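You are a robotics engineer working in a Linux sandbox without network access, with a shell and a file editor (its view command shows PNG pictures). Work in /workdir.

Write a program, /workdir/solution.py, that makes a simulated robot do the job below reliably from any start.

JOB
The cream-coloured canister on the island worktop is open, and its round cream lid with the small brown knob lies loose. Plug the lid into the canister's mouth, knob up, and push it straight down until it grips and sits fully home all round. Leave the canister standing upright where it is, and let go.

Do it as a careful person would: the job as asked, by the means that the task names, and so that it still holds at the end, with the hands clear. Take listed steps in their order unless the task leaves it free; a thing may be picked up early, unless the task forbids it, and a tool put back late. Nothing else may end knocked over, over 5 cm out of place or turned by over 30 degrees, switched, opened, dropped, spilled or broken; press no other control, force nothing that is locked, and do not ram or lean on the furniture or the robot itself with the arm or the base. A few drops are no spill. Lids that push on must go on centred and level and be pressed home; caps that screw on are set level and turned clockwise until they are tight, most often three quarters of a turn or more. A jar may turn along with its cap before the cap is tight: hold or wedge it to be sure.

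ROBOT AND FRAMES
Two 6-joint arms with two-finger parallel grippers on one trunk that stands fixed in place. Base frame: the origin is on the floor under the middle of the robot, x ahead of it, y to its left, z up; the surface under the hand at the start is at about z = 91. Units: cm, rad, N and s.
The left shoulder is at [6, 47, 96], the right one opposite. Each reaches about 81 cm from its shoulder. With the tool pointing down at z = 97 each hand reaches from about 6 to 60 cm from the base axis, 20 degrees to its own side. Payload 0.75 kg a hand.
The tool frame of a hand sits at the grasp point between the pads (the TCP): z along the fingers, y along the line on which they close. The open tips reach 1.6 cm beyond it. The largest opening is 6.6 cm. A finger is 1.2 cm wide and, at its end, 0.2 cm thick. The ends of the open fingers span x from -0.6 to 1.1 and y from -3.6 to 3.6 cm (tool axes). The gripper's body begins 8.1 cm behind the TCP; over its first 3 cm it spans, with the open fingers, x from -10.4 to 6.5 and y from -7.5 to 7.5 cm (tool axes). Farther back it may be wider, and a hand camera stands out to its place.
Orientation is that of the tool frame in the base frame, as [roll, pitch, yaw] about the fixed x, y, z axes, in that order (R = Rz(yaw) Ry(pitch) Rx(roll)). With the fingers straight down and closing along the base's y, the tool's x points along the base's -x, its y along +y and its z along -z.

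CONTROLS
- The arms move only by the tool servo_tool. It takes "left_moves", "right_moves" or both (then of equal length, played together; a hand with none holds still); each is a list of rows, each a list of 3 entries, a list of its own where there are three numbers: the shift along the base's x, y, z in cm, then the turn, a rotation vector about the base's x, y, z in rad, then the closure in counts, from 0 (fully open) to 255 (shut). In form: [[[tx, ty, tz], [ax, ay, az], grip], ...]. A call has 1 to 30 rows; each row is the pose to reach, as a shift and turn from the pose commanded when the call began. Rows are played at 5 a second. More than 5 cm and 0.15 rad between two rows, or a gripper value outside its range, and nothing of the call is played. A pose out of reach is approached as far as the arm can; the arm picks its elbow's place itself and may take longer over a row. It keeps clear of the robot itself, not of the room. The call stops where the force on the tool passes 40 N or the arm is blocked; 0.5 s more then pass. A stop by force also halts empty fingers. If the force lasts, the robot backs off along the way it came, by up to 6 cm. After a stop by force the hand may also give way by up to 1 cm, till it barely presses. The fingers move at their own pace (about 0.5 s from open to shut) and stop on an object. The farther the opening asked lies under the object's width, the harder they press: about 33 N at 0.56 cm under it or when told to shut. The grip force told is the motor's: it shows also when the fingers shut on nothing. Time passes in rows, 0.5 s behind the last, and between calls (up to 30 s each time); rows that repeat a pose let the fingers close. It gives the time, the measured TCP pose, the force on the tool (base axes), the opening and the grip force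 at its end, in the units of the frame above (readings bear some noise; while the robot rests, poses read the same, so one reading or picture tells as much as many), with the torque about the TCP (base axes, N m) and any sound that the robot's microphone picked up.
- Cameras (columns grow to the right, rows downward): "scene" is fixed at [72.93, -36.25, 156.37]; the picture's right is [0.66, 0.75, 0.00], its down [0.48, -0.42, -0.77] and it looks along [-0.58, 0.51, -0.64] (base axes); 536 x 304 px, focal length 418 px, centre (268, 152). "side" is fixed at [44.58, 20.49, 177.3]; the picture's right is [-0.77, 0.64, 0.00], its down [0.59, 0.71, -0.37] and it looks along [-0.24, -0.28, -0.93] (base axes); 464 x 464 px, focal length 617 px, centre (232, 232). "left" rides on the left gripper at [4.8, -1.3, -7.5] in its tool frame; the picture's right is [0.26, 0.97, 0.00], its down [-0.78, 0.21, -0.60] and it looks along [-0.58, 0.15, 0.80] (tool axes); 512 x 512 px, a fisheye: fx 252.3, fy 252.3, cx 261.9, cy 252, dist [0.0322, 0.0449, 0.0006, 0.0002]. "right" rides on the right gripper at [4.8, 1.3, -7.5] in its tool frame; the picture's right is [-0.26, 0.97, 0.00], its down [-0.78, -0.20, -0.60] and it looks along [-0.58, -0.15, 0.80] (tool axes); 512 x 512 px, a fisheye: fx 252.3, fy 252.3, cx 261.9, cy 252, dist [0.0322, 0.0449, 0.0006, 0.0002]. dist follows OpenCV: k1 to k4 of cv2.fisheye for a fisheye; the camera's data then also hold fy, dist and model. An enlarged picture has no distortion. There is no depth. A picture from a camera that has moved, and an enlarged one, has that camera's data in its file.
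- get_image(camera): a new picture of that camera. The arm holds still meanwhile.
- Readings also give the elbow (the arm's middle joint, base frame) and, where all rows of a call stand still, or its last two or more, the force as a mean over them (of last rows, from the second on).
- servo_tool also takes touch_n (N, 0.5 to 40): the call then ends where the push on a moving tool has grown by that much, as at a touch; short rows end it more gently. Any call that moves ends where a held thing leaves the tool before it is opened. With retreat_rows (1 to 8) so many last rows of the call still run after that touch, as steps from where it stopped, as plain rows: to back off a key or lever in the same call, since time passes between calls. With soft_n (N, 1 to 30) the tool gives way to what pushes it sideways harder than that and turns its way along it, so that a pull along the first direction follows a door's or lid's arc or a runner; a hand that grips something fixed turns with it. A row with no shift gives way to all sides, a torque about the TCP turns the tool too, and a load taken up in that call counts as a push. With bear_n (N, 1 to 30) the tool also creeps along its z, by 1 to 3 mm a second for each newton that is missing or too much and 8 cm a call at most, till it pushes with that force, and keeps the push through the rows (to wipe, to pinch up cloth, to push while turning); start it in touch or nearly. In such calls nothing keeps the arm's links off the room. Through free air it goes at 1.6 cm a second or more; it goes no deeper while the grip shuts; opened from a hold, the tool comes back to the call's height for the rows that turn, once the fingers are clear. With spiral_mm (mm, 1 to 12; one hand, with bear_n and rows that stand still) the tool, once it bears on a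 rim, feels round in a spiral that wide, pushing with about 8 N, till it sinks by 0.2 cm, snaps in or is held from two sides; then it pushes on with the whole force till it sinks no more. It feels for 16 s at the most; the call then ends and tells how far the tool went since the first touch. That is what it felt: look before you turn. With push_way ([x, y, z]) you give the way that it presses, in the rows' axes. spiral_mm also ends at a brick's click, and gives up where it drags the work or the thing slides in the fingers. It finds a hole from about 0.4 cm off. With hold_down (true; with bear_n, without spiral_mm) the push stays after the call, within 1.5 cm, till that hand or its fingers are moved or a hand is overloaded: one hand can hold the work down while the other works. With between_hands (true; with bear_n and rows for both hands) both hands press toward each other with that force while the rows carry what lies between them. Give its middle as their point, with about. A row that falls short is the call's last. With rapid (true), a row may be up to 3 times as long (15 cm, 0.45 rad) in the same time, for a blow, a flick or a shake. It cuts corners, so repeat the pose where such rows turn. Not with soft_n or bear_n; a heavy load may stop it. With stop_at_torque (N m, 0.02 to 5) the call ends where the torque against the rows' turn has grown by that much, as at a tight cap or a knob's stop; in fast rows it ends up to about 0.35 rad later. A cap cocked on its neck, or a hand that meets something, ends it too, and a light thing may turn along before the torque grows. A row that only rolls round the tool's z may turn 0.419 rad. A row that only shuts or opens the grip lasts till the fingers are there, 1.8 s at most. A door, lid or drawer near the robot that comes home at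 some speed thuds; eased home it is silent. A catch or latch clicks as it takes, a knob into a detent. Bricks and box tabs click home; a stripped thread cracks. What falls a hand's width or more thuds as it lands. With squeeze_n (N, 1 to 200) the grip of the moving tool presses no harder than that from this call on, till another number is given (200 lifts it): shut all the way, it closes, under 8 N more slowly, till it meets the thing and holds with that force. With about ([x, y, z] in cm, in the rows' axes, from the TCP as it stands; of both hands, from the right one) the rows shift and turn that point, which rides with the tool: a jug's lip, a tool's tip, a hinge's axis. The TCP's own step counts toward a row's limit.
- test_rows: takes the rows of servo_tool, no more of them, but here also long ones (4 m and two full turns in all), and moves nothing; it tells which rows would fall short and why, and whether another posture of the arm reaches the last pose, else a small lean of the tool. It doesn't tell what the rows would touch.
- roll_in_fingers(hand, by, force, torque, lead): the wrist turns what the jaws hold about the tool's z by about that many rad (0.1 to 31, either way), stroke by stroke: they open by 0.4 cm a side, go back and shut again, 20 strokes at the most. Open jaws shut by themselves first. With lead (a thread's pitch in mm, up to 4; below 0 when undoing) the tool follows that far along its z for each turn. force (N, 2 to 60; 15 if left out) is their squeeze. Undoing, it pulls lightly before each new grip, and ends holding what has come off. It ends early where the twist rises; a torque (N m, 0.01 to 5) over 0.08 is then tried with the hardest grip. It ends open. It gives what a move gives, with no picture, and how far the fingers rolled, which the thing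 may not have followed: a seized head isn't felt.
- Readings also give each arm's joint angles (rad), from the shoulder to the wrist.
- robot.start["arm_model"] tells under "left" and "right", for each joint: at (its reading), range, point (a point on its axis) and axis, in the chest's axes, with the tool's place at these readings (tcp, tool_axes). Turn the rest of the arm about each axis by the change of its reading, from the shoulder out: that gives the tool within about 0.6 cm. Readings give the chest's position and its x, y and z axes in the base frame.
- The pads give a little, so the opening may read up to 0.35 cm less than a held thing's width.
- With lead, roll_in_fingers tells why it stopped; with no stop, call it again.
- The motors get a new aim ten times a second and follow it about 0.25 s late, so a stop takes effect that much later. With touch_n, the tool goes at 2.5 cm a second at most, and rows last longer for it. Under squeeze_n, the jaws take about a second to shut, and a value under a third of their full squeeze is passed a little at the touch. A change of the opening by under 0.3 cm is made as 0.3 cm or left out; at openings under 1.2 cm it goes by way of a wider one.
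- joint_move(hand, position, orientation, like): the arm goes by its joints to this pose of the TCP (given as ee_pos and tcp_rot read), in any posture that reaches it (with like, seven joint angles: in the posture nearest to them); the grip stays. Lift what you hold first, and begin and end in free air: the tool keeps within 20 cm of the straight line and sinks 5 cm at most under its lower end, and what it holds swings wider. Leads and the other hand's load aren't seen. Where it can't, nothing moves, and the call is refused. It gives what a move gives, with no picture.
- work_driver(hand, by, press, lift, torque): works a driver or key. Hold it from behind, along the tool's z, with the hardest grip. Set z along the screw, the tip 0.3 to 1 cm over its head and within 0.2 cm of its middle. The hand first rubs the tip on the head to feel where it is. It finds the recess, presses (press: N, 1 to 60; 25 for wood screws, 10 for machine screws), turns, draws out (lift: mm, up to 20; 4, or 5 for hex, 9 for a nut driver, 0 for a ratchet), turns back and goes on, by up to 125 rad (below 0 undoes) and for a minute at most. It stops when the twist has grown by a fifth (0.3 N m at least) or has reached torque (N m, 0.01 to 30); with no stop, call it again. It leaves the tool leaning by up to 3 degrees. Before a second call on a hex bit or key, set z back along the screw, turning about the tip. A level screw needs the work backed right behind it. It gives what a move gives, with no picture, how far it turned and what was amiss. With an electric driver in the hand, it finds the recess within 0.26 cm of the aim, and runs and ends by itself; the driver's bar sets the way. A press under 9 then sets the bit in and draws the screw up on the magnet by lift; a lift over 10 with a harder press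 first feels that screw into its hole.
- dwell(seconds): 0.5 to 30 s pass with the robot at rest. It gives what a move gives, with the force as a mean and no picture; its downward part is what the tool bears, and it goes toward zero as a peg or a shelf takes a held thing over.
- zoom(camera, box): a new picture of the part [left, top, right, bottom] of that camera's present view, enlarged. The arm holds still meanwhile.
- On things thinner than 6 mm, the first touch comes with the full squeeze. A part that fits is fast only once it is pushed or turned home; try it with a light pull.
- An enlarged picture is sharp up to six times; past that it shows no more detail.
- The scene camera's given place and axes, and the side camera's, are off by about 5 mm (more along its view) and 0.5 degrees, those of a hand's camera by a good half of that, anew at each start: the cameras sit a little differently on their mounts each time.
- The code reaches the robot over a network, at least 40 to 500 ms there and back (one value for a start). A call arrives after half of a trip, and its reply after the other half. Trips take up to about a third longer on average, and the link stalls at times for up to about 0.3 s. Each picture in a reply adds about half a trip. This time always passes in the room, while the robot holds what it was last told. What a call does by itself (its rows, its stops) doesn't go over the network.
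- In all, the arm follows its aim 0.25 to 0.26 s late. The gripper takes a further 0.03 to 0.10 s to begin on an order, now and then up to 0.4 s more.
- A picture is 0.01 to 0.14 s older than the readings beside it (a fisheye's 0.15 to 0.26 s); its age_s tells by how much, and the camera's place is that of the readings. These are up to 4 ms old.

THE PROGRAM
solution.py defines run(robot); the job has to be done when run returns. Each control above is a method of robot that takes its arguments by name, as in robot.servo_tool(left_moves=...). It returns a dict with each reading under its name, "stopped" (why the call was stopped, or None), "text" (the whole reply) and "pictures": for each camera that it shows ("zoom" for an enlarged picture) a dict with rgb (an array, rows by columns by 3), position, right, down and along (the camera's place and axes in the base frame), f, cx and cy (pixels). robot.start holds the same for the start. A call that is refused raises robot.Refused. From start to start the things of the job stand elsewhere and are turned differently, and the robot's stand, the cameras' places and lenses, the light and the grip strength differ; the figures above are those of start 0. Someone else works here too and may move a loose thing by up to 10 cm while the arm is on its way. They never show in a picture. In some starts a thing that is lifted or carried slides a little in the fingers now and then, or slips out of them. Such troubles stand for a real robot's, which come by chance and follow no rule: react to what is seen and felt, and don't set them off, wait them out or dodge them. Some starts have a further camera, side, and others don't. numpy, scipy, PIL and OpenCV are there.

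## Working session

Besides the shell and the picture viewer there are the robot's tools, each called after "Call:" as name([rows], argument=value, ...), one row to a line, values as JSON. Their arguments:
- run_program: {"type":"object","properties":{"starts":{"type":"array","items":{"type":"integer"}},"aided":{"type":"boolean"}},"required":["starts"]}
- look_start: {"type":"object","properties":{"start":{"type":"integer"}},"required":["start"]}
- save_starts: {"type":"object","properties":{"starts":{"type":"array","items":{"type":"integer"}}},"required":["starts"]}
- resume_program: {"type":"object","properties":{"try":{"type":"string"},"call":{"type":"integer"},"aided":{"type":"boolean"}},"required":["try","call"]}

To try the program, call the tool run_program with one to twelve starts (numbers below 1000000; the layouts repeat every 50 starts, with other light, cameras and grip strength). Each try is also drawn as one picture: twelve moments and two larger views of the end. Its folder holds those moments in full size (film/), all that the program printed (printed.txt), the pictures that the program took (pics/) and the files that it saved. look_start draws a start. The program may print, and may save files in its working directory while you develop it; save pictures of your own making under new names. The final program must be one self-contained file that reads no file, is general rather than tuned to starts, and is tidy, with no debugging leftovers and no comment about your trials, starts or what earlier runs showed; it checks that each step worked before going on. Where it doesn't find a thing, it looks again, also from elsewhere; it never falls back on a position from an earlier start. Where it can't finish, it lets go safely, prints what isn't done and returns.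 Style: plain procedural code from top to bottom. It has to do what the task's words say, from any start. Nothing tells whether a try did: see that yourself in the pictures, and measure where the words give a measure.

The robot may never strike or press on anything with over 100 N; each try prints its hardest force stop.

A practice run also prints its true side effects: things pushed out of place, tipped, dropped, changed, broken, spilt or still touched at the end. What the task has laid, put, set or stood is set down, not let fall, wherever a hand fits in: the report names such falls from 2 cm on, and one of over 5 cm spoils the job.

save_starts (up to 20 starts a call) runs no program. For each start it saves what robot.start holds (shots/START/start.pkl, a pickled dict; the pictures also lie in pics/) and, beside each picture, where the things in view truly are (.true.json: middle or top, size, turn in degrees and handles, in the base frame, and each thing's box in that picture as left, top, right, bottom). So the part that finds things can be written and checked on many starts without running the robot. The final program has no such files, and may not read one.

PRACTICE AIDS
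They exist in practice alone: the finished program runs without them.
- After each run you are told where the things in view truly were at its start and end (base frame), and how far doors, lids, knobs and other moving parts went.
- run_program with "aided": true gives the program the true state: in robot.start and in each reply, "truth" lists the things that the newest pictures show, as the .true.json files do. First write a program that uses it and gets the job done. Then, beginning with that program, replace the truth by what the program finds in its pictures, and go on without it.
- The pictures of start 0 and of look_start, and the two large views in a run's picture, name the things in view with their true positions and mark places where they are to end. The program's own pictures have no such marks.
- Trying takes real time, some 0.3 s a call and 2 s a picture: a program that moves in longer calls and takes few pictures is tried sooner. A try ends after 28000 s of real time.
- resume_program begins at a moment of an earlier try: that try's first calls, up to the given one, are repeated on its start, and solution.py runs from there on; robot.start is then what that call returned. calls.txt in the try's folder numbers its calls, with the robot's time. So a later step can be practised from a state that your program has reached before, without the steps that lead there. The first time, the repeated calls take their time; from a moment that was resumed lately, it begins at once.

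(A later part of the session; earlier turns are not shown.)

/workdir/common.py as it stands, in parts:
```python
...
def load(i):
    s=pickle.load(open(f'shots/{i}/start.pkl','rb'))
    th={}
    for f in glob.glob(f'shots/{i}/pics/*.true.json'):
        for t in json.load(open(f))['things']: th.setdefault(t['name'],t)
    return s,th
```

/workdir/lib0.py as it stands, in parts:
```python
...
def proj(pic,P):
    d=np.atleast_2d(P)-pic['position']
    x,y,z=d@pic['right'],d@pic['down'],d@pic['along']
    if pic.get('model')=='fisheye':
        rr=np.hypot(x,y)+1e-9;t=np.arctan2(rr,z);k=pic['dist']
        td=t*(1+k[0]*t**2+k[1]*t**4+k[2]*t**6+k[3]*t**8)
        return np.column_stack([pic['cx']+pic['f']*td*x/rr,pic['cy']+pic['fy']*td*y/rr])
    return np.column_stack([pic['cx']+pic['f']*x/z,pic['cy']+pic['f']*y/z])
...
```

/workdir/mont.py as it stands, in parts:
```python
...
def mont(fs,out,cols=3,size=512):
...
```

```bash
cd /workdir; cat common.py mont.py lib0.py; nproc; free -g; python3 -c "import cv2, scipy, numpy; print(cv2.__version__, scipy.__version__, numpy.__version__)"
```

```text
import pickle,json,glob,os,cv2,numpy as np
def load(i):
    s=pickle.load(open(f'shots/{i}/start.pkl','rb'))
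    th={}
    for f in glob.glob(f'shots/{i}/pics/*.true.json'):
        for t in json.load(open(f))['things']: th.setdefault(t['name'],t)
    return s,th
import cv2,glob,sys,numpy as np
def mont(fs,out,cols=3,size=512):
    ims=[]
    for f in fs:
        im=cv2.imread(f) if isinstance(f,str) else f
        s=size/max(im.shape[:2]);im=cv2.resize(im,None,fx=s,fy=s,interpolation=cv2.INTER_AREA if s<1 else cv2.INTER_CUBIC)
        c=np.zeros((size,size,3),np.uint8);c[:im.shape[0],:im.shape[1]]=im[:size,:size]
        if isinstance(f,str): cv2.putText(c,f.split('/')[-1][:-4],(3,15),0,0.5,(0,0,255),1)
        ims.append(c)
    while len(ims)%cols: ims.append(np.zeros_like(ims[0]))
    cv2.imwrite(out,np.vstack([np.hstack(ims[i:i+cols]) for i in range(0,len(ims),cols)]))
if __name__=='__main__':
    d=sorted(glob.glob('runs/%03d_*'%int(sys.argv[1])))[0]
    fs=[f for f in sorted(glob.glob(d+'/pics/*.png')) if not f.split('/')[-1].startswith('000')]
    if len(sys.argv)>2 and sys.argv[2]!='all': fs=[fs[int(i)] for i in sys.argv[2].split(',')]
    print([f.split('/')[-1] for f in fs])
    mont(fs,'my/m.png',int(sys.argv[3]) if len(sys.argv)>3 else 3,int(sys.argv[4]) if len(sys.argv)>4 else 512)
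import numpy as np, cv2, pickle
from scipy.spatial.transform import Rotation as Rot
SH={'left':np.array([6.,47,96]),'right':np.array([6.,-47,96])}
S={}
LOG=[]
def note(r):
    if 'left_ee_pos' in r: S['r']=r
    return r
def pose(h):
    r=S['r']
    return np.array(r[h+'_ee_pos']),Rot.from_euler('xyz',r[h+'_tcp_rot']).as_matrix()
def aim(h,p,tilt,dyaw=0):
    d=np.array(p[:2])-SH[h][:2];a=np.arctan2(d[1],d[0])+np.radians(dyaw);t=np.radians(tilt)
    z=np.array([np.sin(t)*np.cos(a),np.sin(t)*np.sin(a),-np.cos(t)]);y=np.array([-np.sin(a),np.cos(a),0])
    return np.column_stack([np.cross(y,z),y,z])
def rows(h,p,R,g,step=3.0,n=None):
    p0,R0=pose(h)
    d=np.array(p)-p0;w=Rot.from_matrix(R@R0.T).as_rotvec()
    if n is None: n=int(np.clip(np.ceil(max(np.linalg.norm(d)/step,np.linalg.norm(w)/0.1)),2,30))
    return [[(d*k/n).tolist(),(w*k/n).tolist(),g] for k in range(1,n+1)]
def tr(name):
    for t in S['r'].get('truth',[]):
        if t['name']==name: return t
def show(h,tag=''):
    r=S['r'];l=tr('lid') or {};c=tr('canister') or {}
    print(tag,'t',r['t'],'stop',r['stopped'],h,r[h+'_ee_pos'],r[h+'_tcp_rot'],'F',r[h+'_ft_force'],'w',r[h+'_gripper_width'],r[h+'_grasp_force'],'| lid',l.get('centre'),l.get('tilt'),l.get('handles'),'can',c.get('centre'),c.get('tilt'),r.get('sound',''))
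def go(robot,h,p,R,g,step=3.0,tag='',**k):
    r=note(robot.servo_tool(**{h+'_moves':rows(h,p,R,g,step)},**k));show(h,tag);return r
def rel(robot,h,d,g,n=2,tag='',hold=0,**k):
    rs=[[(np.array(d)*i/n).tolist(),[0,0,0],g] for i in range(1,n+1)]
    rs+=[rs[-1]]*hold
    r=note(robot.servo_tool(**{h+'_moves':rs},**k));show(h,tag);return r
def proj(pic,P):
    d=np.atleast_2d(P)-pic['position']
    x,y,z=d@pic['right'],d@pic['down'],d@pic['along']
    if pic.get('model')=='fisheye':
        rr=np.hypot(x,y)+1e-9;t=np.arctan2(rr,z);k=pic['dist']
        td=t*(1+k[0]*t**2+k[1]*t**4+k[2]*t**6+k[3]*t**8)
        return np.column_stack([pic['cx']+pic['f']*td*x/rr,pic['cy']+pic['fy']*td*y/rr])
    return np.column_stack([pic['cx']+pic['f']*x/z,pic['cy']+pic['f']*y/z])
def zoom_at(robot,cam,P,half):
    pic=robot.start['pictures'][cam]
    u=proj(pic,P)[0];s=half*pic['f']/np.linalg.norm(np.array(P)-pic['position'])
    H,W=pic['rgb'].shape[:2]
    box=[int(max(0,u[0]-s)),int(max(0,u[1]-s)),int(min(W,u[0]+s)),int(min(H,u[1]+s))]
    return robot.zoom(camera=cam,box=box)
J6=[0,1,3,4,5,6]
def fk(M,q):
    R=np.eye(3);t=np.zeros(3);ax=[];pt=[]
    for j,a in zip(J6,q):
        w=np.array(M['axis'][j]);w=w/np.linalg.norm(w);c=np.array(M['point'][j])
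        ax.append(R@w);pt.append(R@c+t)
        Q=Rot.from_rotvec(w*(a-M['at'][j])).as_matrix()
        t=t+R@(c-Q@c);R=R@Q
    p=R@np.array(M['tcp'])+t
    J=np.array([np.r_[np.cross(w,p-c),w] for w,c in zip(ax,pt)]).T
    return p+[0,0,96],Rot.from_matrix(R@np.array(M['tool_axes']).T).as_matrix(),J
def ik(M,p,R,q):
    q=np.array(q,float)
    for _ in range(40):
        p1,R1,J=fk(M,q)
        e=np.r_[p-p1,Rot.from_matrix(R@R1.T).as_rotvec()]
        W=np.array([1,1,1,20,20,20])
        A=J*W[:,None]
        dq=np.linalg.solve(A.T@A+0.05*np.eye(6),A.T@(e*W))
        q+=dq*min(1,0.3/(np.abs(dq).max()+1e-9))
        if np.abs(dq).max()<1e-5: break
    return q
def jq(h): return np.array(S['r'][h+'_joint angles'])[J6]
CMD={}
def cgo(robot,h,p,R,g,step=3.0,n=None,hold=0,tag=None,**k):
    p0,R0=CMD[h]
    d=np.array(p)-p0;w=Rot.from_matrix(R@R0.T).as_rotvec()
    if n is None: n=int(np.clip(np.ceil(max(np.linalg.norm(d)/step,np.linalg.norm(w)/0.1)),1,30))
    rs=[[(d*i/n).tolist(),(w*i/n).tolist(),g] for i in range(1,n+1)]
    rs+=[rs[-1]]*hold
    r=note(robot.servo_tool(**{h+'_moves':rs},**k))
    CMD[h]=(np.array(p,float),R)
    if r['stopped']: CMD[h]=pose(h)
    if tag is not None: show(h,tag)
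    return r
PLAY=np.array([.004,.018,.012,.004,.005,.004])
SIDE={'left':np.zeros(6),'right':np.zeros(6)}
def joints(robot,h):
    return ik(robot.start['arm_model'][h],*pose(h),jq(h)) if 'arm_model' in robot.start else ik(MODEL[h],*pose(h),jq(h))
def model(robot,h): return MODEL[h]
def move(robot,h,p,R,g,step=3.0,tag=None,**k):
    M=model(robot,h);q0=joints(robot,h)
    r=note(robot.servo_tool(**{h+'_moves':rows(h,p,R,g,step)},**k))
    q1=joints(robot,h);qt=ik(M,p,R,q1)
    p1,R1,J=fk(M,qt);p0=fk(M,q0)
    qb=ik(M,p+(p0[0]-p)*min(1,3/np.linalg.norm(p0[0]-p)),Rot.from_rotvec(Rot.from_matrix(p0[1]@R.T).as_rotvec()*min(1,3/np.linalg.norm(p0[0]-p))).as_matrix()@R,qt)
    SIDE[h]=np.clip(SIDE[h]*(np.linalg.norm(p0[0]-p)<3)+(qt-qb)/PLAY,-1,1)
    if tag is not None: show(h,tag)
    return r
def settle(robot,h,p,R,g,tol=0.05,tries=8,verbose=False,**k):
    M=model(robot,h);stuck=np.zeros(6)
    for i in range(tries):
        q=joints(robot,h);e=np.array(p)-pose(h)[0]
        if verbose: print('   e',e.round(2),np.round(SIDE[h],1))
        if np.hypot(*e[:2])<tol and abs(e[2])<2*tol: break
        J=fk(M,q)[2];dq=ik(M,p,R,q)-q
        dq[np.abs(dq)*np.maximum(np.linalg.norm(J[:3],axis=0),5)<tol*0.4]=0
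        s=np.sign(dq)
        c=dq+np.abs(s)*(s-SIDE[h])*PLAY*0.5+s*stuck*PLAY*0.1
        tw=J@c;n=int(max(1,np.ceil(np.linalg.norm(tw[:3])/0.7),np.ceil(np.linalg.norm(tw[3:])/0.05)))
        r=note(robot.servo_tool(**{h+'_moves':[[(tw[:3]*j/n).tolist(),(tw[3:]*j/n).tolist(),g] for j in range(1,n+1)]},**k))
        m=joints(robot,h)-q
        SIDE[h]=np.clip(SIDE[h]+(c-m)/PLAY,-1,1)
        stuck=(np.abs(m)<0.3*np.abs(dq))*1.0
        if r['stopped']: break
    return i
MODEL={'left': {'at': [1.06081, 0.51033, 0.0, 0.5058, -0.00035, 2.13873, 1.05837], 'range': [[-3.05433, 3.05433], [-1.81514, 1.22173], [0.0, 0.0], [0.03491, 3.10669], [-3.05433, 3.05433], [-1.8326, 2.19911], [-3.05433, 3.05433]], 'point': [[6.0, 47.0, -4.81], [6.0, 47.0, 0.0], [6.0, 47.0, 0.0], [15.69, 29.68, 23.27], [23.99, 14.84, 33.8], [28.14, 7.42, 39.07], [28.08, 7.54, 28.59]], 'axis': [[0.0, 0.0, -1.0], [0.8727, 0.4882, 0.0], [0.0, 0.0, 0.0], [0.8727, 0.4882, 0.0], [-0.415, 0.7419, -0.5266], [0.8726, 0.4884, 0.0003], [0.0063, -0.0118, 0.9999]], 'slides': [False, False, False, False, False, False, False], 'tcp': [28.02, 7.65, 19.09], 'tool_axes': [[-1.0, 0.0014, 0.0055], [0.0015, 0.9999, 0.0118], [-0.0055, 0.0118, -0.9999]]}, 'right': {'at': [0.87371, 0.17663, 0.0, 1.03079, -0.00017, 1.94622, 0.87162], 'range': [[-3.05433, 3.05433], [-1.81514, 1.22173], [0.0, 0.0], [0.03491, 3.10669], [-3.05433, 3.05433], [-1.8326, 2.19911], [-3.05433, 3.05433]], 'point': [[6.0, -47.0, -4.8], [6.0, -47.0, 0.0], [6.0, -47.0, 0.0], [13.15, -38.46, 28.49], [25.15, -24.13, 35.6], [31.15, -16.96, 39.15], [31.07, -17.06, 28.68]], 'axis': [[0.0, 0.0, 1.0], [-0.7667, 0.642, 0.0], [0.0, 0.0, 0.0], [-0.7667, 0.642, 0.0], [0.6001, 0.7166, 0.3555], [-0.7667, 0.642, -0.0001], [-0.0077, -0.0094, -0.9999]], 'slides': [False, False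, False, False, False, False, False], 'tcp': [31.01, -17.15, 19.18], 'tool_axes': [[-1.0, -0.0011, 0.0069], [-0.0012, 1.0, -0.0094], [-0.0069, -0.0094, -0.9999]]}}
def brief(h,tag=''):
    r=S['r'];l=tr('lid');c=tr('canister')
    print(tag,r['stopped'] or '',r[h+'_ee_pos'],'F',r[h+'_ft_force'],'lid',l and (l['centre'],l['tilt']),'can',c and (c['centre'][:2],c['tilt']),[x for x in r['text'].split('\n') if not x.startswith(('left','right','chest','t:'))] or '')
2
               total        used        free      shared  buff/cache   available
Mem:               3           0           3           0           0           3
Swap:              0           0           0
4.12.0 1.16.1 2.3.5
```

```bash
cd /workdir; cat > dv.py <<'E'
import pickle,sys,cv2,numpy as np,glob
from mont import mont
def data(run): return pickle.load(open(f'runs/{run}/data.pkl','rb'))
if __name__=='__main__':
    D=data(sys.argv[1]);tags=sys.argv[2].split(',');ims=[]
    for d in D:
        if d['tag'] in tags or tags==['all']:
            for k,p in d['pics'].items():
                if len(sys.argv)>5 and not any(k==x or (x=='H' and k==d['hand']) or (x=='Z' and k in('left_zoom','right_zoom')) for x in sys.argv[5].split(',')): continue
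                im=np.ascontiguousarray(p['rgb'][:,:,::-1]).copy();cv2.putText(im,d['tag']+' '+k+' %dx%d'%im.shape[:2],(3,18),0,0.6,(0,0,255),2);ims.append(im)
    mont(ims,'my/m.png',int(sys.argv[3]),int(sys.argv[4]))
E
python3 - <<'E'
import sys;sys.path.insert(0,'/workdir')
import os;os.chdir('/workdir')
from dv import *
for r in sorted(glob.glob('runs/012*')):
    D=data(r[5:]);print(r,[d['tag'] for d in D])
D=data('012_start0')
for d in D: print(d['tag'],{k:(p['rgb'].shape,round(p['f'])) for k,p in d['pics'].items()})
print(D[-1]['truth']); print({k:v for k,v in D[-1]['pics']['scene_zoom'].items() if k!='rgb'})
E
python3 dv.py 012_start0 high,low 3 512
```

```text
runs/012_start0 ['survey_lid', 'survey_can', 'standoff', 'near', 'gripped', 'laid', 'standoff', 'near', 'gripped', 'high', 'low', 'entered', 'final']
runs/012_start18 ['survey_lid', 'survey_can', 'standoff', 'near']
runs/012_start2 ['survey_lid', 'survey_can', 'standoff', 'near', 'gripped', 'high', 'low', 'entered', 'final']
runs/012_start21 ['survey_lid', 'survey_can', 'standoff', 'near', 'gripped', 'high', 'low', 'entered', 'final']
runs/012_start27 ['survey_lid', 'survey_can', 'standoff', 'near', 'gripped', 'laid', 'standoff', 'near', 'gripped', 'high', 'low', 'entered', 'final']
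runs/012_start34 ['survey_lid', 'survey_can']
runs/012_start41 ['survey_lid', 'survey_can', 'standoff', 'near', 'gripped', 'high', 'low', 'entered', 'final']
runs/012_start5 ['survey_lid', 'survey_can', 'standoff', 'near', 'gripped', 'high', 'low', 'entered', 'final']
survey_lid {'scene_zoom': ((304, 536, 3), 1587), 'side_zoom': ((464, 464, 3), 2308)}
survey_can {'scene_zoom': ((304, 536, 3), 1233), 'side_zoom': ((464, 464, 3), 2184)}
standoff {'left': ((512, 512, 3), 252)}
near {'left': ((512, 512, 3), 252)}
gripped {'left': ((512, 512, 3), 252)}
laid {'left': ((512, 512, 3), 252)}
standoff {'right': ((512, 512, 3), 252)}
near {'right': ((512, 512, 3), 252)}
gripped {'right': ((512, 512, 3), 252)}
high {'right': ((512, 512, 3), 252), 'left': ((512, 512, 3), 252), 'left_zoom': ((512, 512, 3), 553), 'scene_zoom': ((304, 536, 3), 955), 'side_zoom': ((464, 464, 3), 1693)}
low {'right': ((512, 512, 3), 252), 'left': ((512, 512, 3), 252), 'left_zoom': ((512, 512, 3), 614), 'scene_zoom': ((304, 536, 3), 1076), 'side_zoom': ((464, 464, 3), 1908)}
entered {'right': ((512, 512, 3), 252), 'left': ((512, 512, 3), 252), 'left_zoom': ((512, 512, 3), 597)}
final {'right': ((512, 512, 3), 252), 'left': ((512, 512, 3), 252), 'left_zoom': ((512, 512, 3), 598), 'scene_zoom': ((304, 536, 3), 1085), 'side_zoom': ((464, 464, 3), 1920)}
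{'canister': {'name': 'canister', 'centre': [41.2, -9.0, 97.7], 'size': [10.6, 10.6, 13.5], 'yaw': -125.0, 'tilt': 0, 'foot_top_z': [91.0, 104.5]}, 'lid': {'name': 'lid', 'centre': [41.2, -9.0, 105.3], 'size': [11.2, 11.2, 4.4], 'yaw': 156.0, 'tilt': 0, 'foot_top_z': [103.1, 107.5], 'handles': [[41.2, -9.0, 107.0]]}}
{'position': array([ 72.93, -36.25, 156.37]), 'right': array([0.6613, 0.7501, 0.    ]), 'down': array([ 0.4815, -0.4245, -0.7668]), 'along': array([-0.5752,  0.5071, -0.6419]), 'f': 1085.1, 'cx': 278.4, 'cy': -52.0, 'age_s': 0.063}
```

View /workdir/my/m.png

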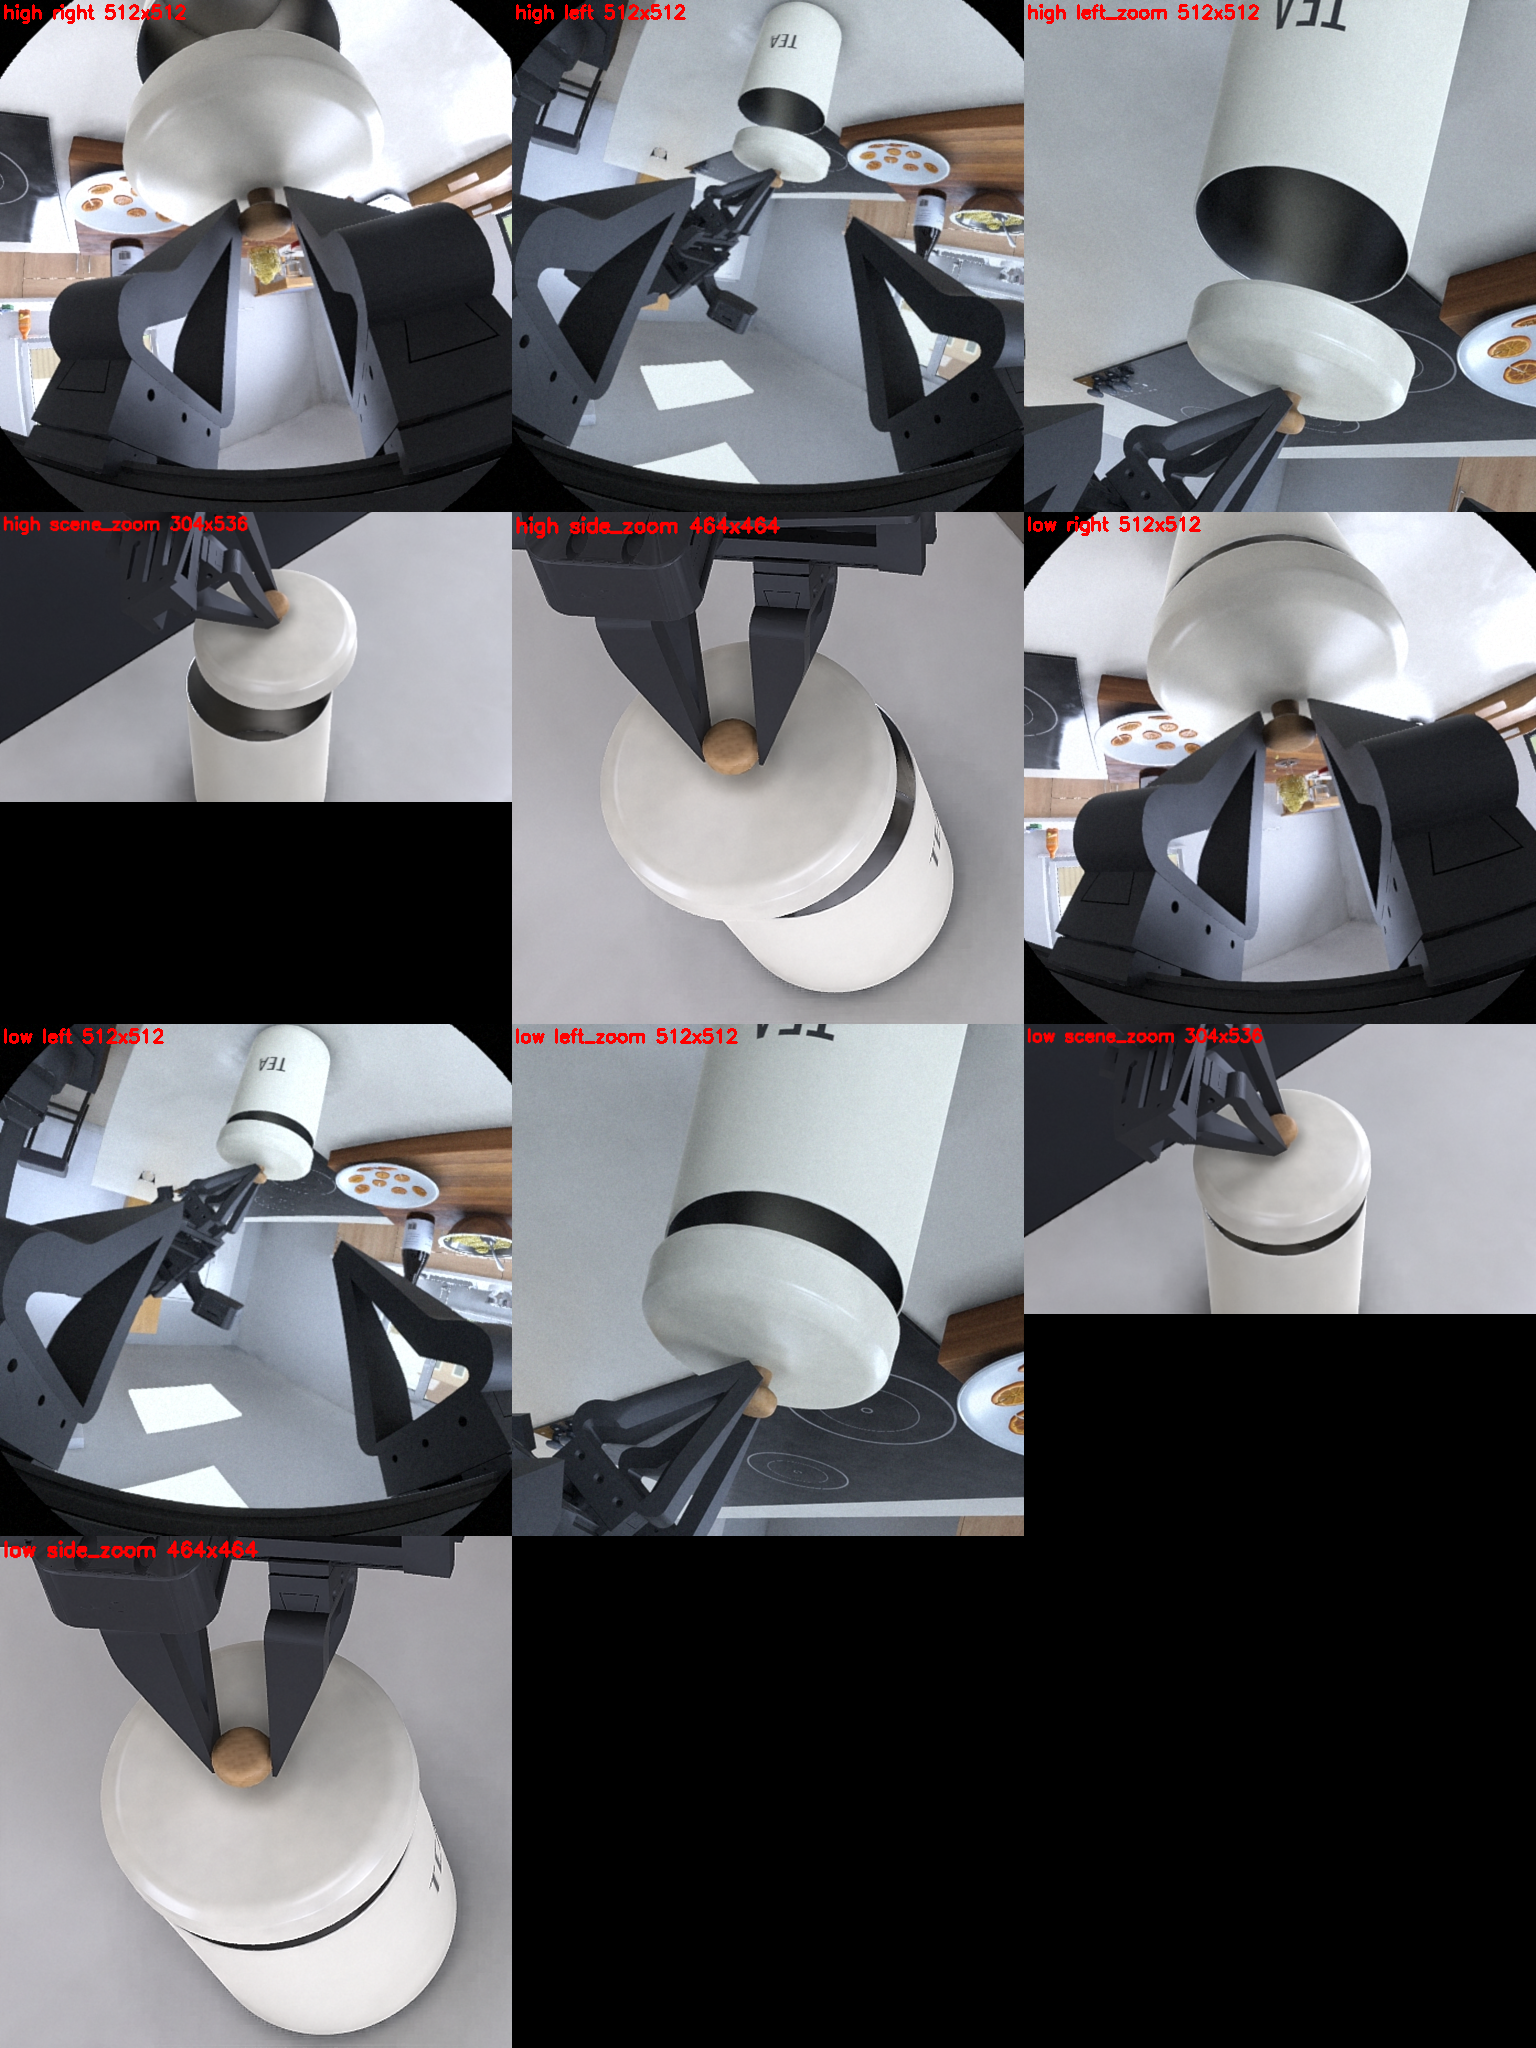

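```bash
cd /workdir; python3 - <<'E'
from dv import *
ims=[]
for s in (2,5,21,27,41):
    D=data(f'012_start{s}')
    for d in D:
        if d['tag'] in('high','low'):
            h=d['hand'];o='left' if h=='right' else 'right'
            for k in ([h,o+'_zoom'] if d['tag']=='high' else [h,o+'_zoom','scene_zoom']):
                im=d['pics'][k]['rgb'][:,:,::-1].copy();cv2.putText(im,f"{s} {d['tag']} {k}",(3,22),0,0.8,(0,0,255),2);ims.append(im)
mont(ims,'my/m.png',5,380)
E
```

```text
(no output)
```

View /workdir/my/m.png

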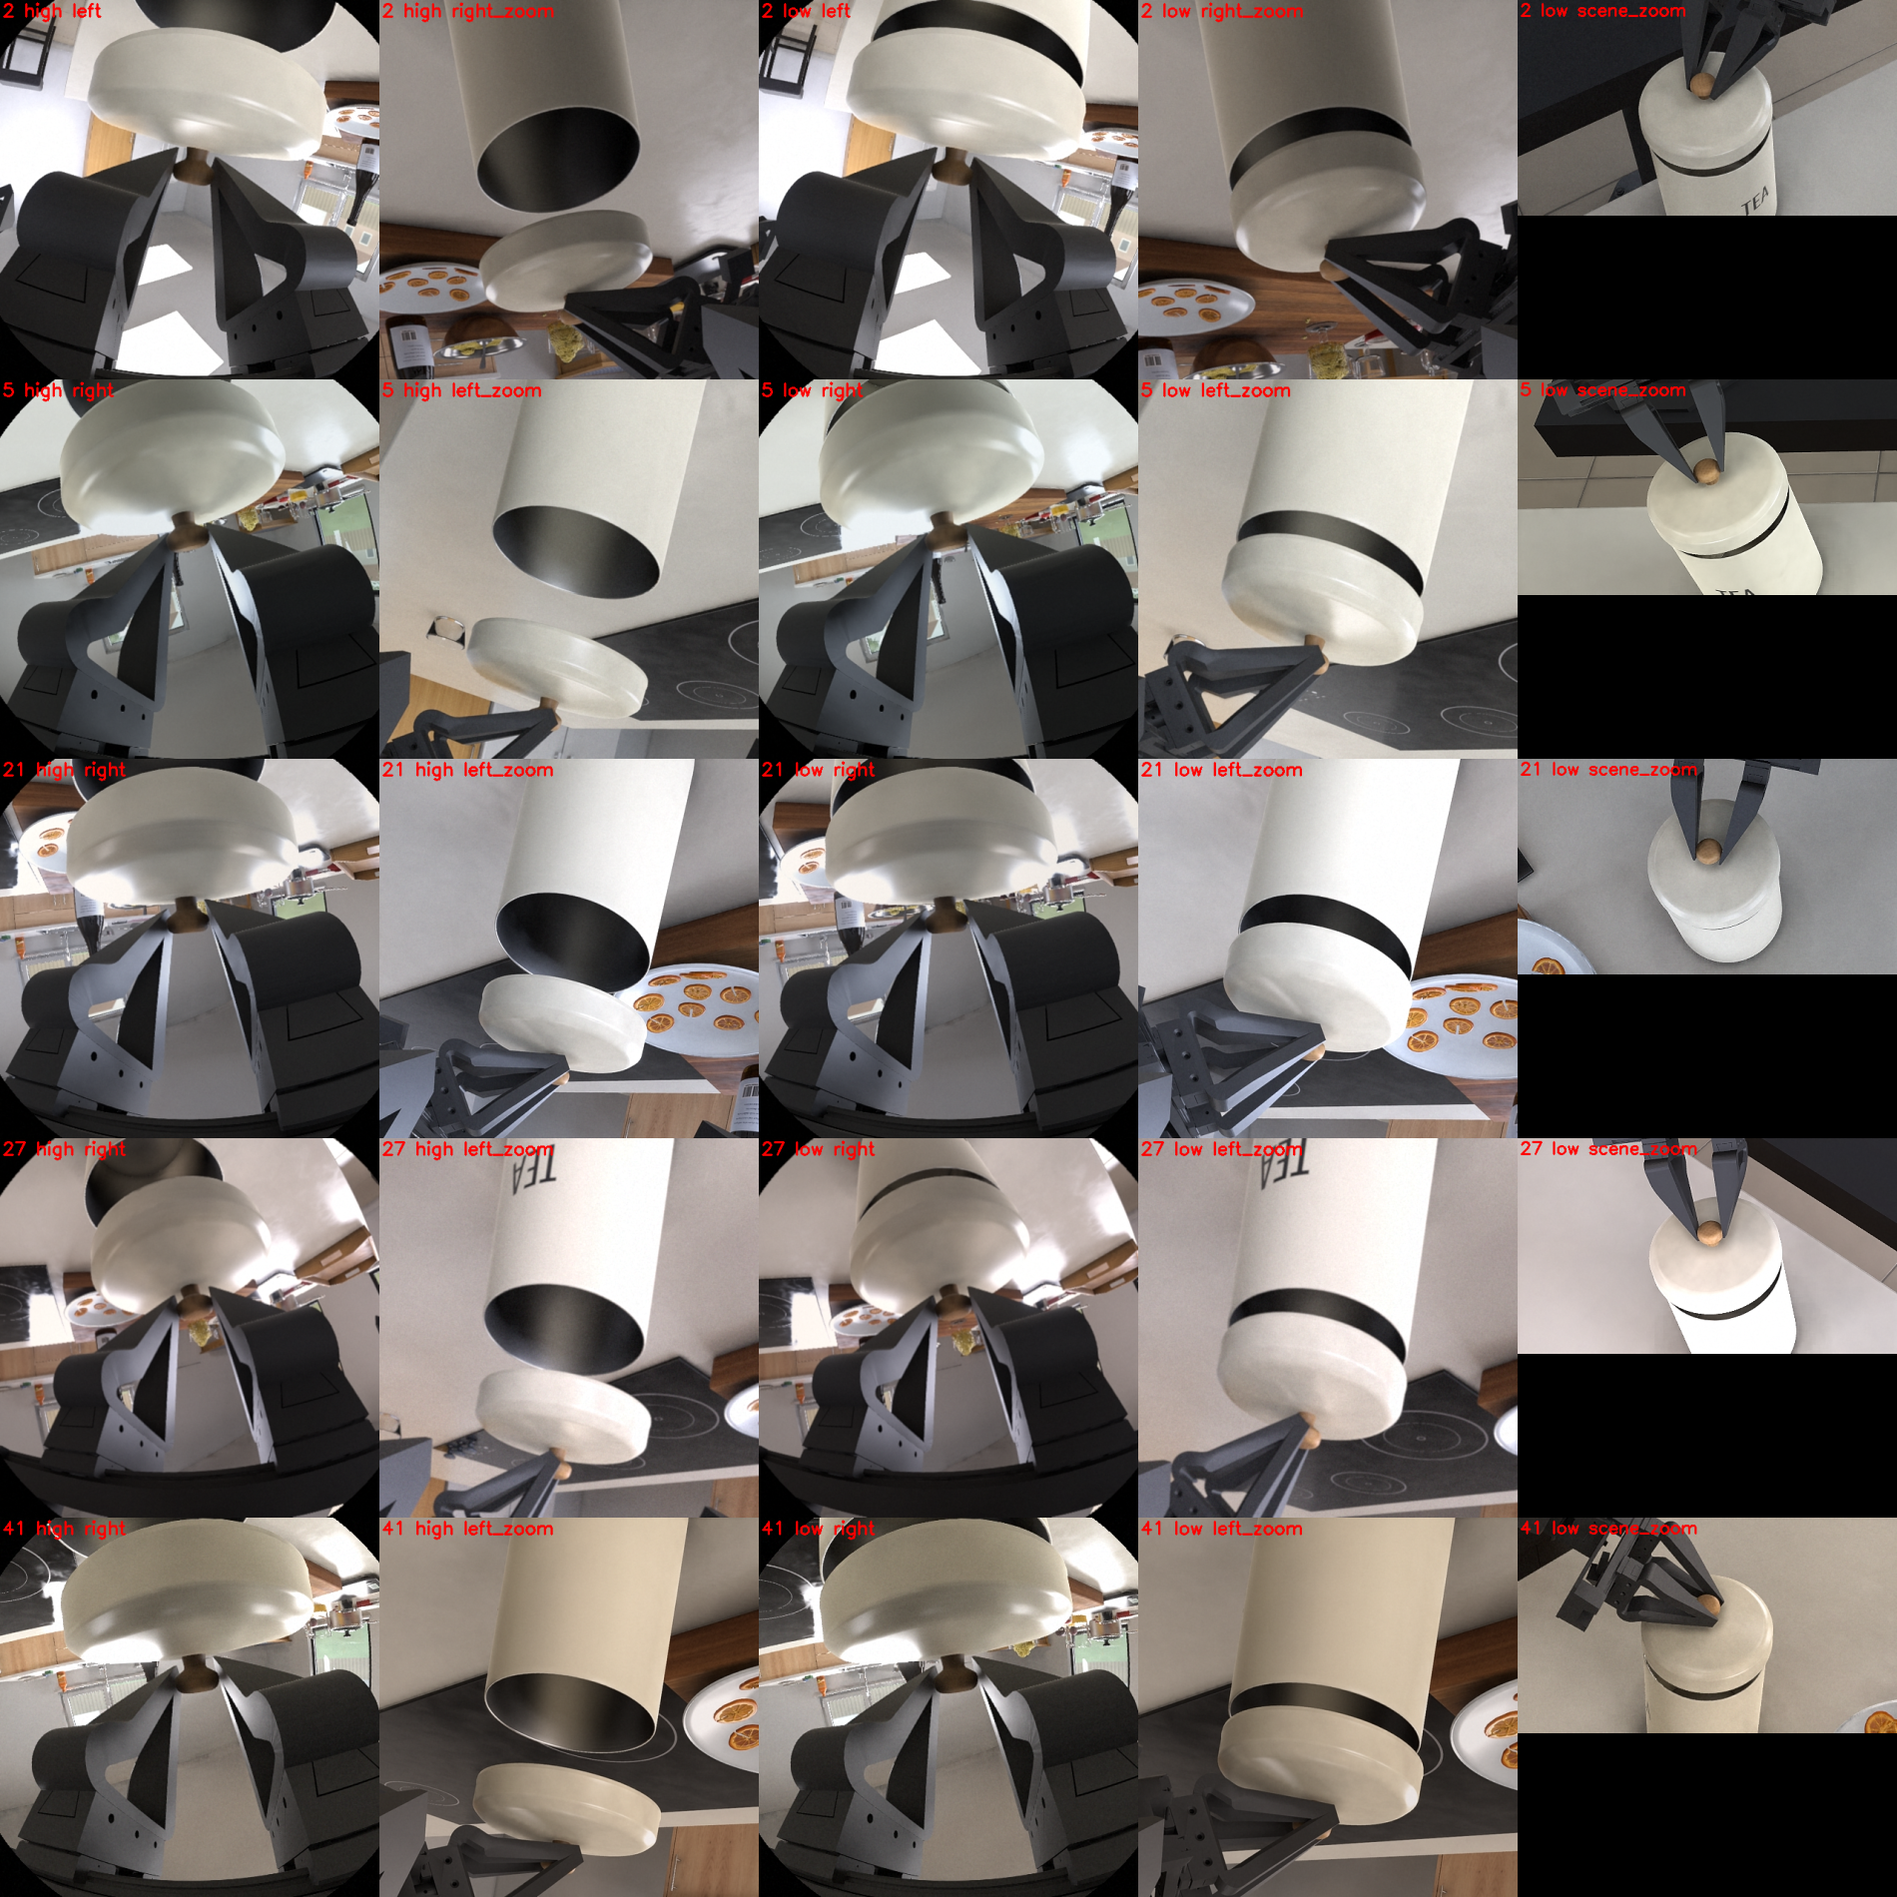

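```bash
cd /workdir; python3 - <<'E'
from dv import *
ims=[]
for s in (0,18,2,21,27,41):
    D=data(f'012_start{s}');n=0
    for d in D:
        if d['tag'] in('standoff','near','gripped') and n<3:
            h=d['hand'];n+=1
            im=d['pics'][h]['rgb'][:330,70:450,::-1].copy();cv2.putText(im,f"{s} {d['tag']} {h}",(3,22),0,0.6,(0,0,255),2);ims.append(im)
    if n<3: ims.append(ims[-1]*0)
mont(ims,'my/m.png',6,330)
E
cat runs/012_start18/calls.txt | cut -c1-260; cat runs/012_start18/printed.txt
```

```text
1 0.2 s zoom
2 0.5 s zoom
3 0.8 s zoom
4 1.1 s zoom
5 5.3 s servo_tool
6 9.6 s servo_tool
7 11.5 s servo_tool
8 11.7 s get_image
9 13.7 s servo_tool
10 14.8 s servo_tool
11 15.9 s servo_tool
12 16.1 s get_image
13 17.7 s servo_tool
14 18.9 s servo_tool
15 20.2 s servo_tool
16 21.3 s servo_tool
17 22.5 s servo_tool
18 23.8 s servo_tool
plan left 40.0 [46.7 10.3 95.4]
standoff 11.5 left span50.5 F [6.8, -5.7, 4.8] w 6.6 lid [55.0, 7.0, 93.2] 0 can [47.4, -9.3, 97.7] 0 
SETBACK a move was stopped: stopped in row 2 (left hand): the force on the tool passed its limit at 40 N (the readings are from after the stop); the commanded pose is now the measured one
```

View /workdir/my/m.png

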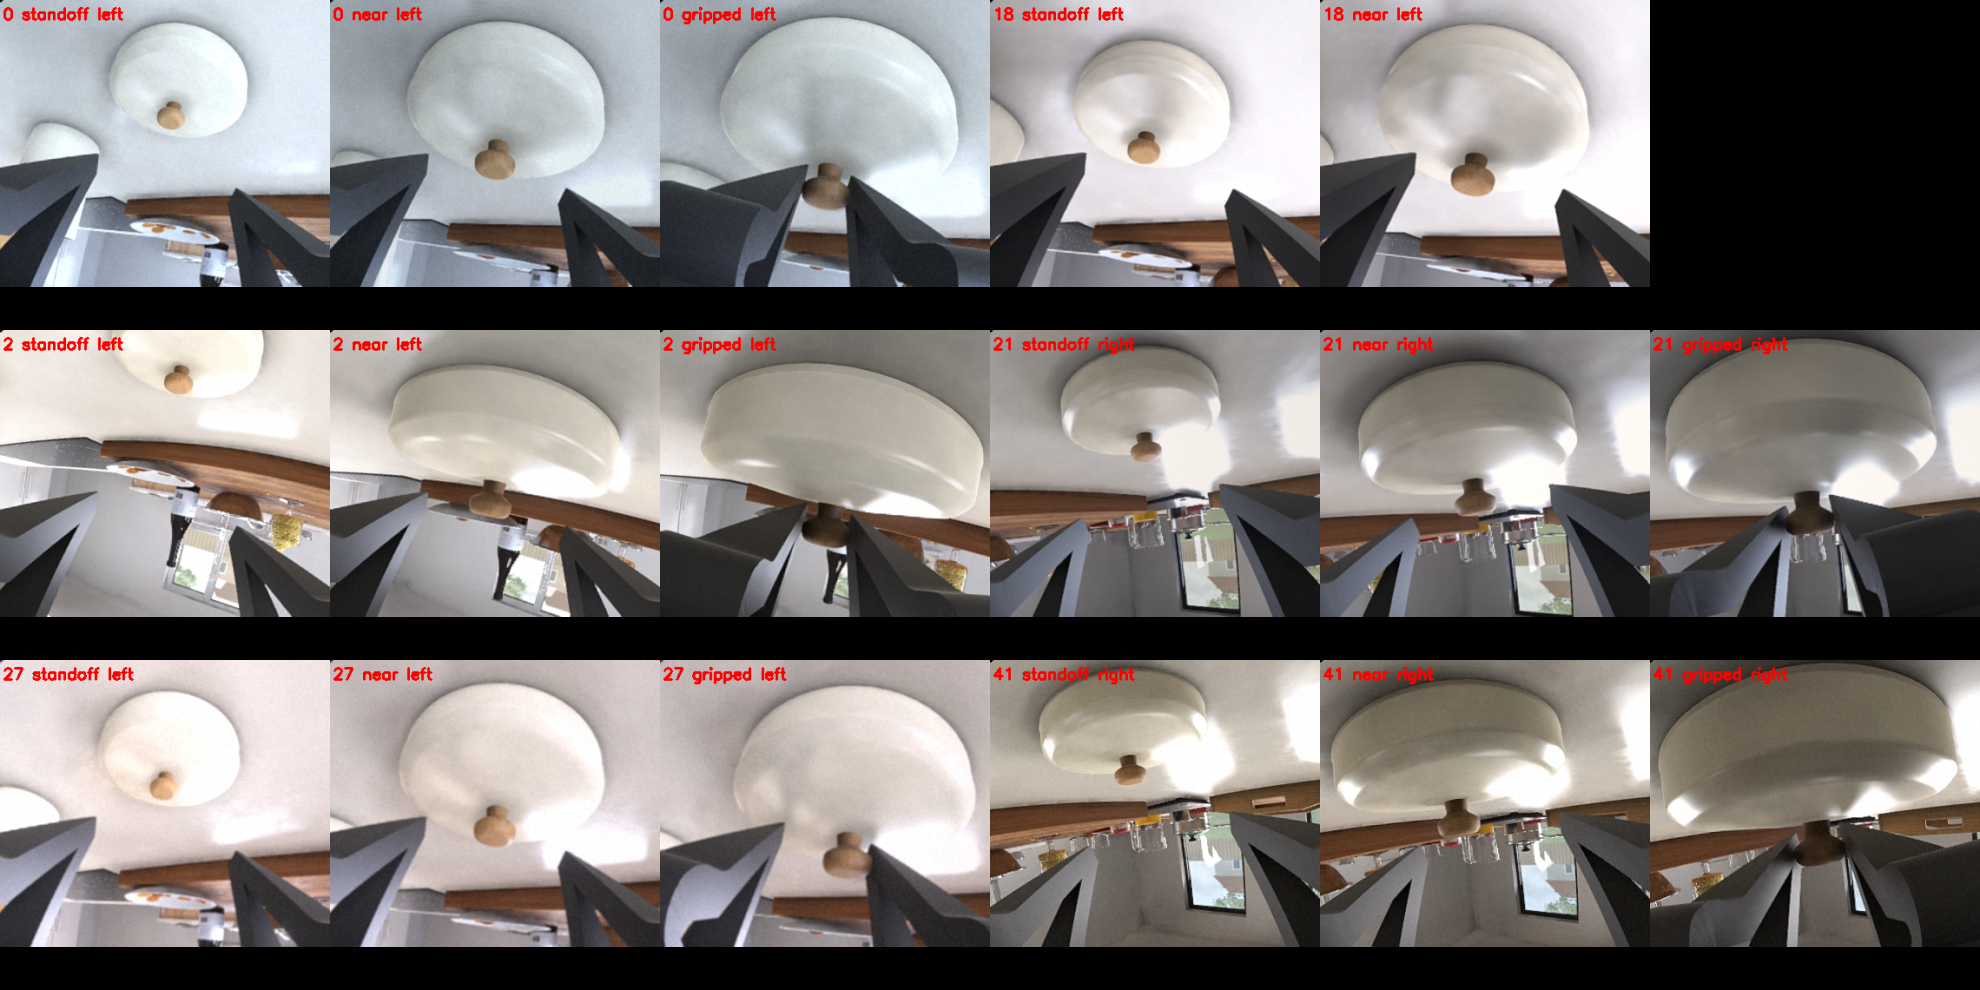

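```bash
cd /workdir; grep -h -E "plan|standoff|grip" runs/012_start2/printed.txt; python3 - <<'E'
from dv import *
from common import load
from lib0 import proj
from scipy.spatial.transform import Rotation as R
ims=[]
for i,h in [(0,'left'),(3,'left'),(7,'left'),(0,'right'),(3,'right'),(7,'right')]:
    s,_=load(i);p=s['pictures'][h]
    A=R.from_euler('xyz',s[h+'_tcp_rot']).as_matrix();t=np.array(s[h+'_ee_pos'])
    print(i,h,(A.T@(p['position']-t)).round(2),(A.T@p['along']).round(3),p['f'],p['cx'],p['cy'],p['dist'],s[h+'_gripper_width'])
    im=cv2.resize(p['rgb'][140:300,110:410,::-1],None,fx=3,fy=3,interpolation=cv2.INTER_CUBIC)
    for x in(-.6,.6):
        for y in (-3.3,3.3):
            for z in (1.6,0):
                u=(proj(p,t+A@[x,y,z])[0]-[110,140]+.5)*3-.5;cv2.circle(im,tuple(u.round().astype(int)),3,(0,0,255) if z else (0,255,0),-1)
    ims.append(im)
cv2.imwrite('my/m.png',np.vstack([np.hstack([ims[i],ims[i+3]]) for i in range(3)]))
E
```

```text
plan left 64.0 None
standoff 12.3 left span37.4 F [3.5, 1.5, 7.2] w 6.61 lid [55.0, 17.0, 93.2] 0 can [44.9, -9.7, 97.7] 0 
grip 26.5 left span39.5 F [6.6, -6.5, 0.3] w 2.02 lid [55.2, 17.5, 93.2] 0 can [44.9, -9.7, 97.7] 0 
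0 left [ 4.8  -1.16 -7.51] [-0.577  0.153  0.802] 252.3 261.9 252.0 [0.0322 0.0449 0.0006 0.0002] 6.59
3 left [ 4.91 -1.22 -7.49] [-0.575  0.154  0.804] 252.3 261.9 252.0 [0.0322 0.0449 0.0006 0.0002] 6.6
7 left [ 4.83 -1.36 -7.48] [-0.577  0.153  0.802] 252.3 261.9 252.0 [0.0322 0.0449 0.0006 0.0002] 6.6
0 right [ 4.73  1.33 -7.41] [-0.578 -0.152  0.802] 252.3 261.9 252.0 [0.0322 0.0449 0.0006 0.0002] 6.59
3 right [ 4.83  1.39 -7.38] [-0.576 -0.152  0.803] 252.3 261.9 252.0 [0.0322 0.0449 0.0006 0.0002] 6.6
7 right [ 4.84  1.16 -7.38] [-0.575 -0.152  0.804] 252.3 261.9 252.0 [0.0322 0.0449 0.0006 0.0002] 6.6
```

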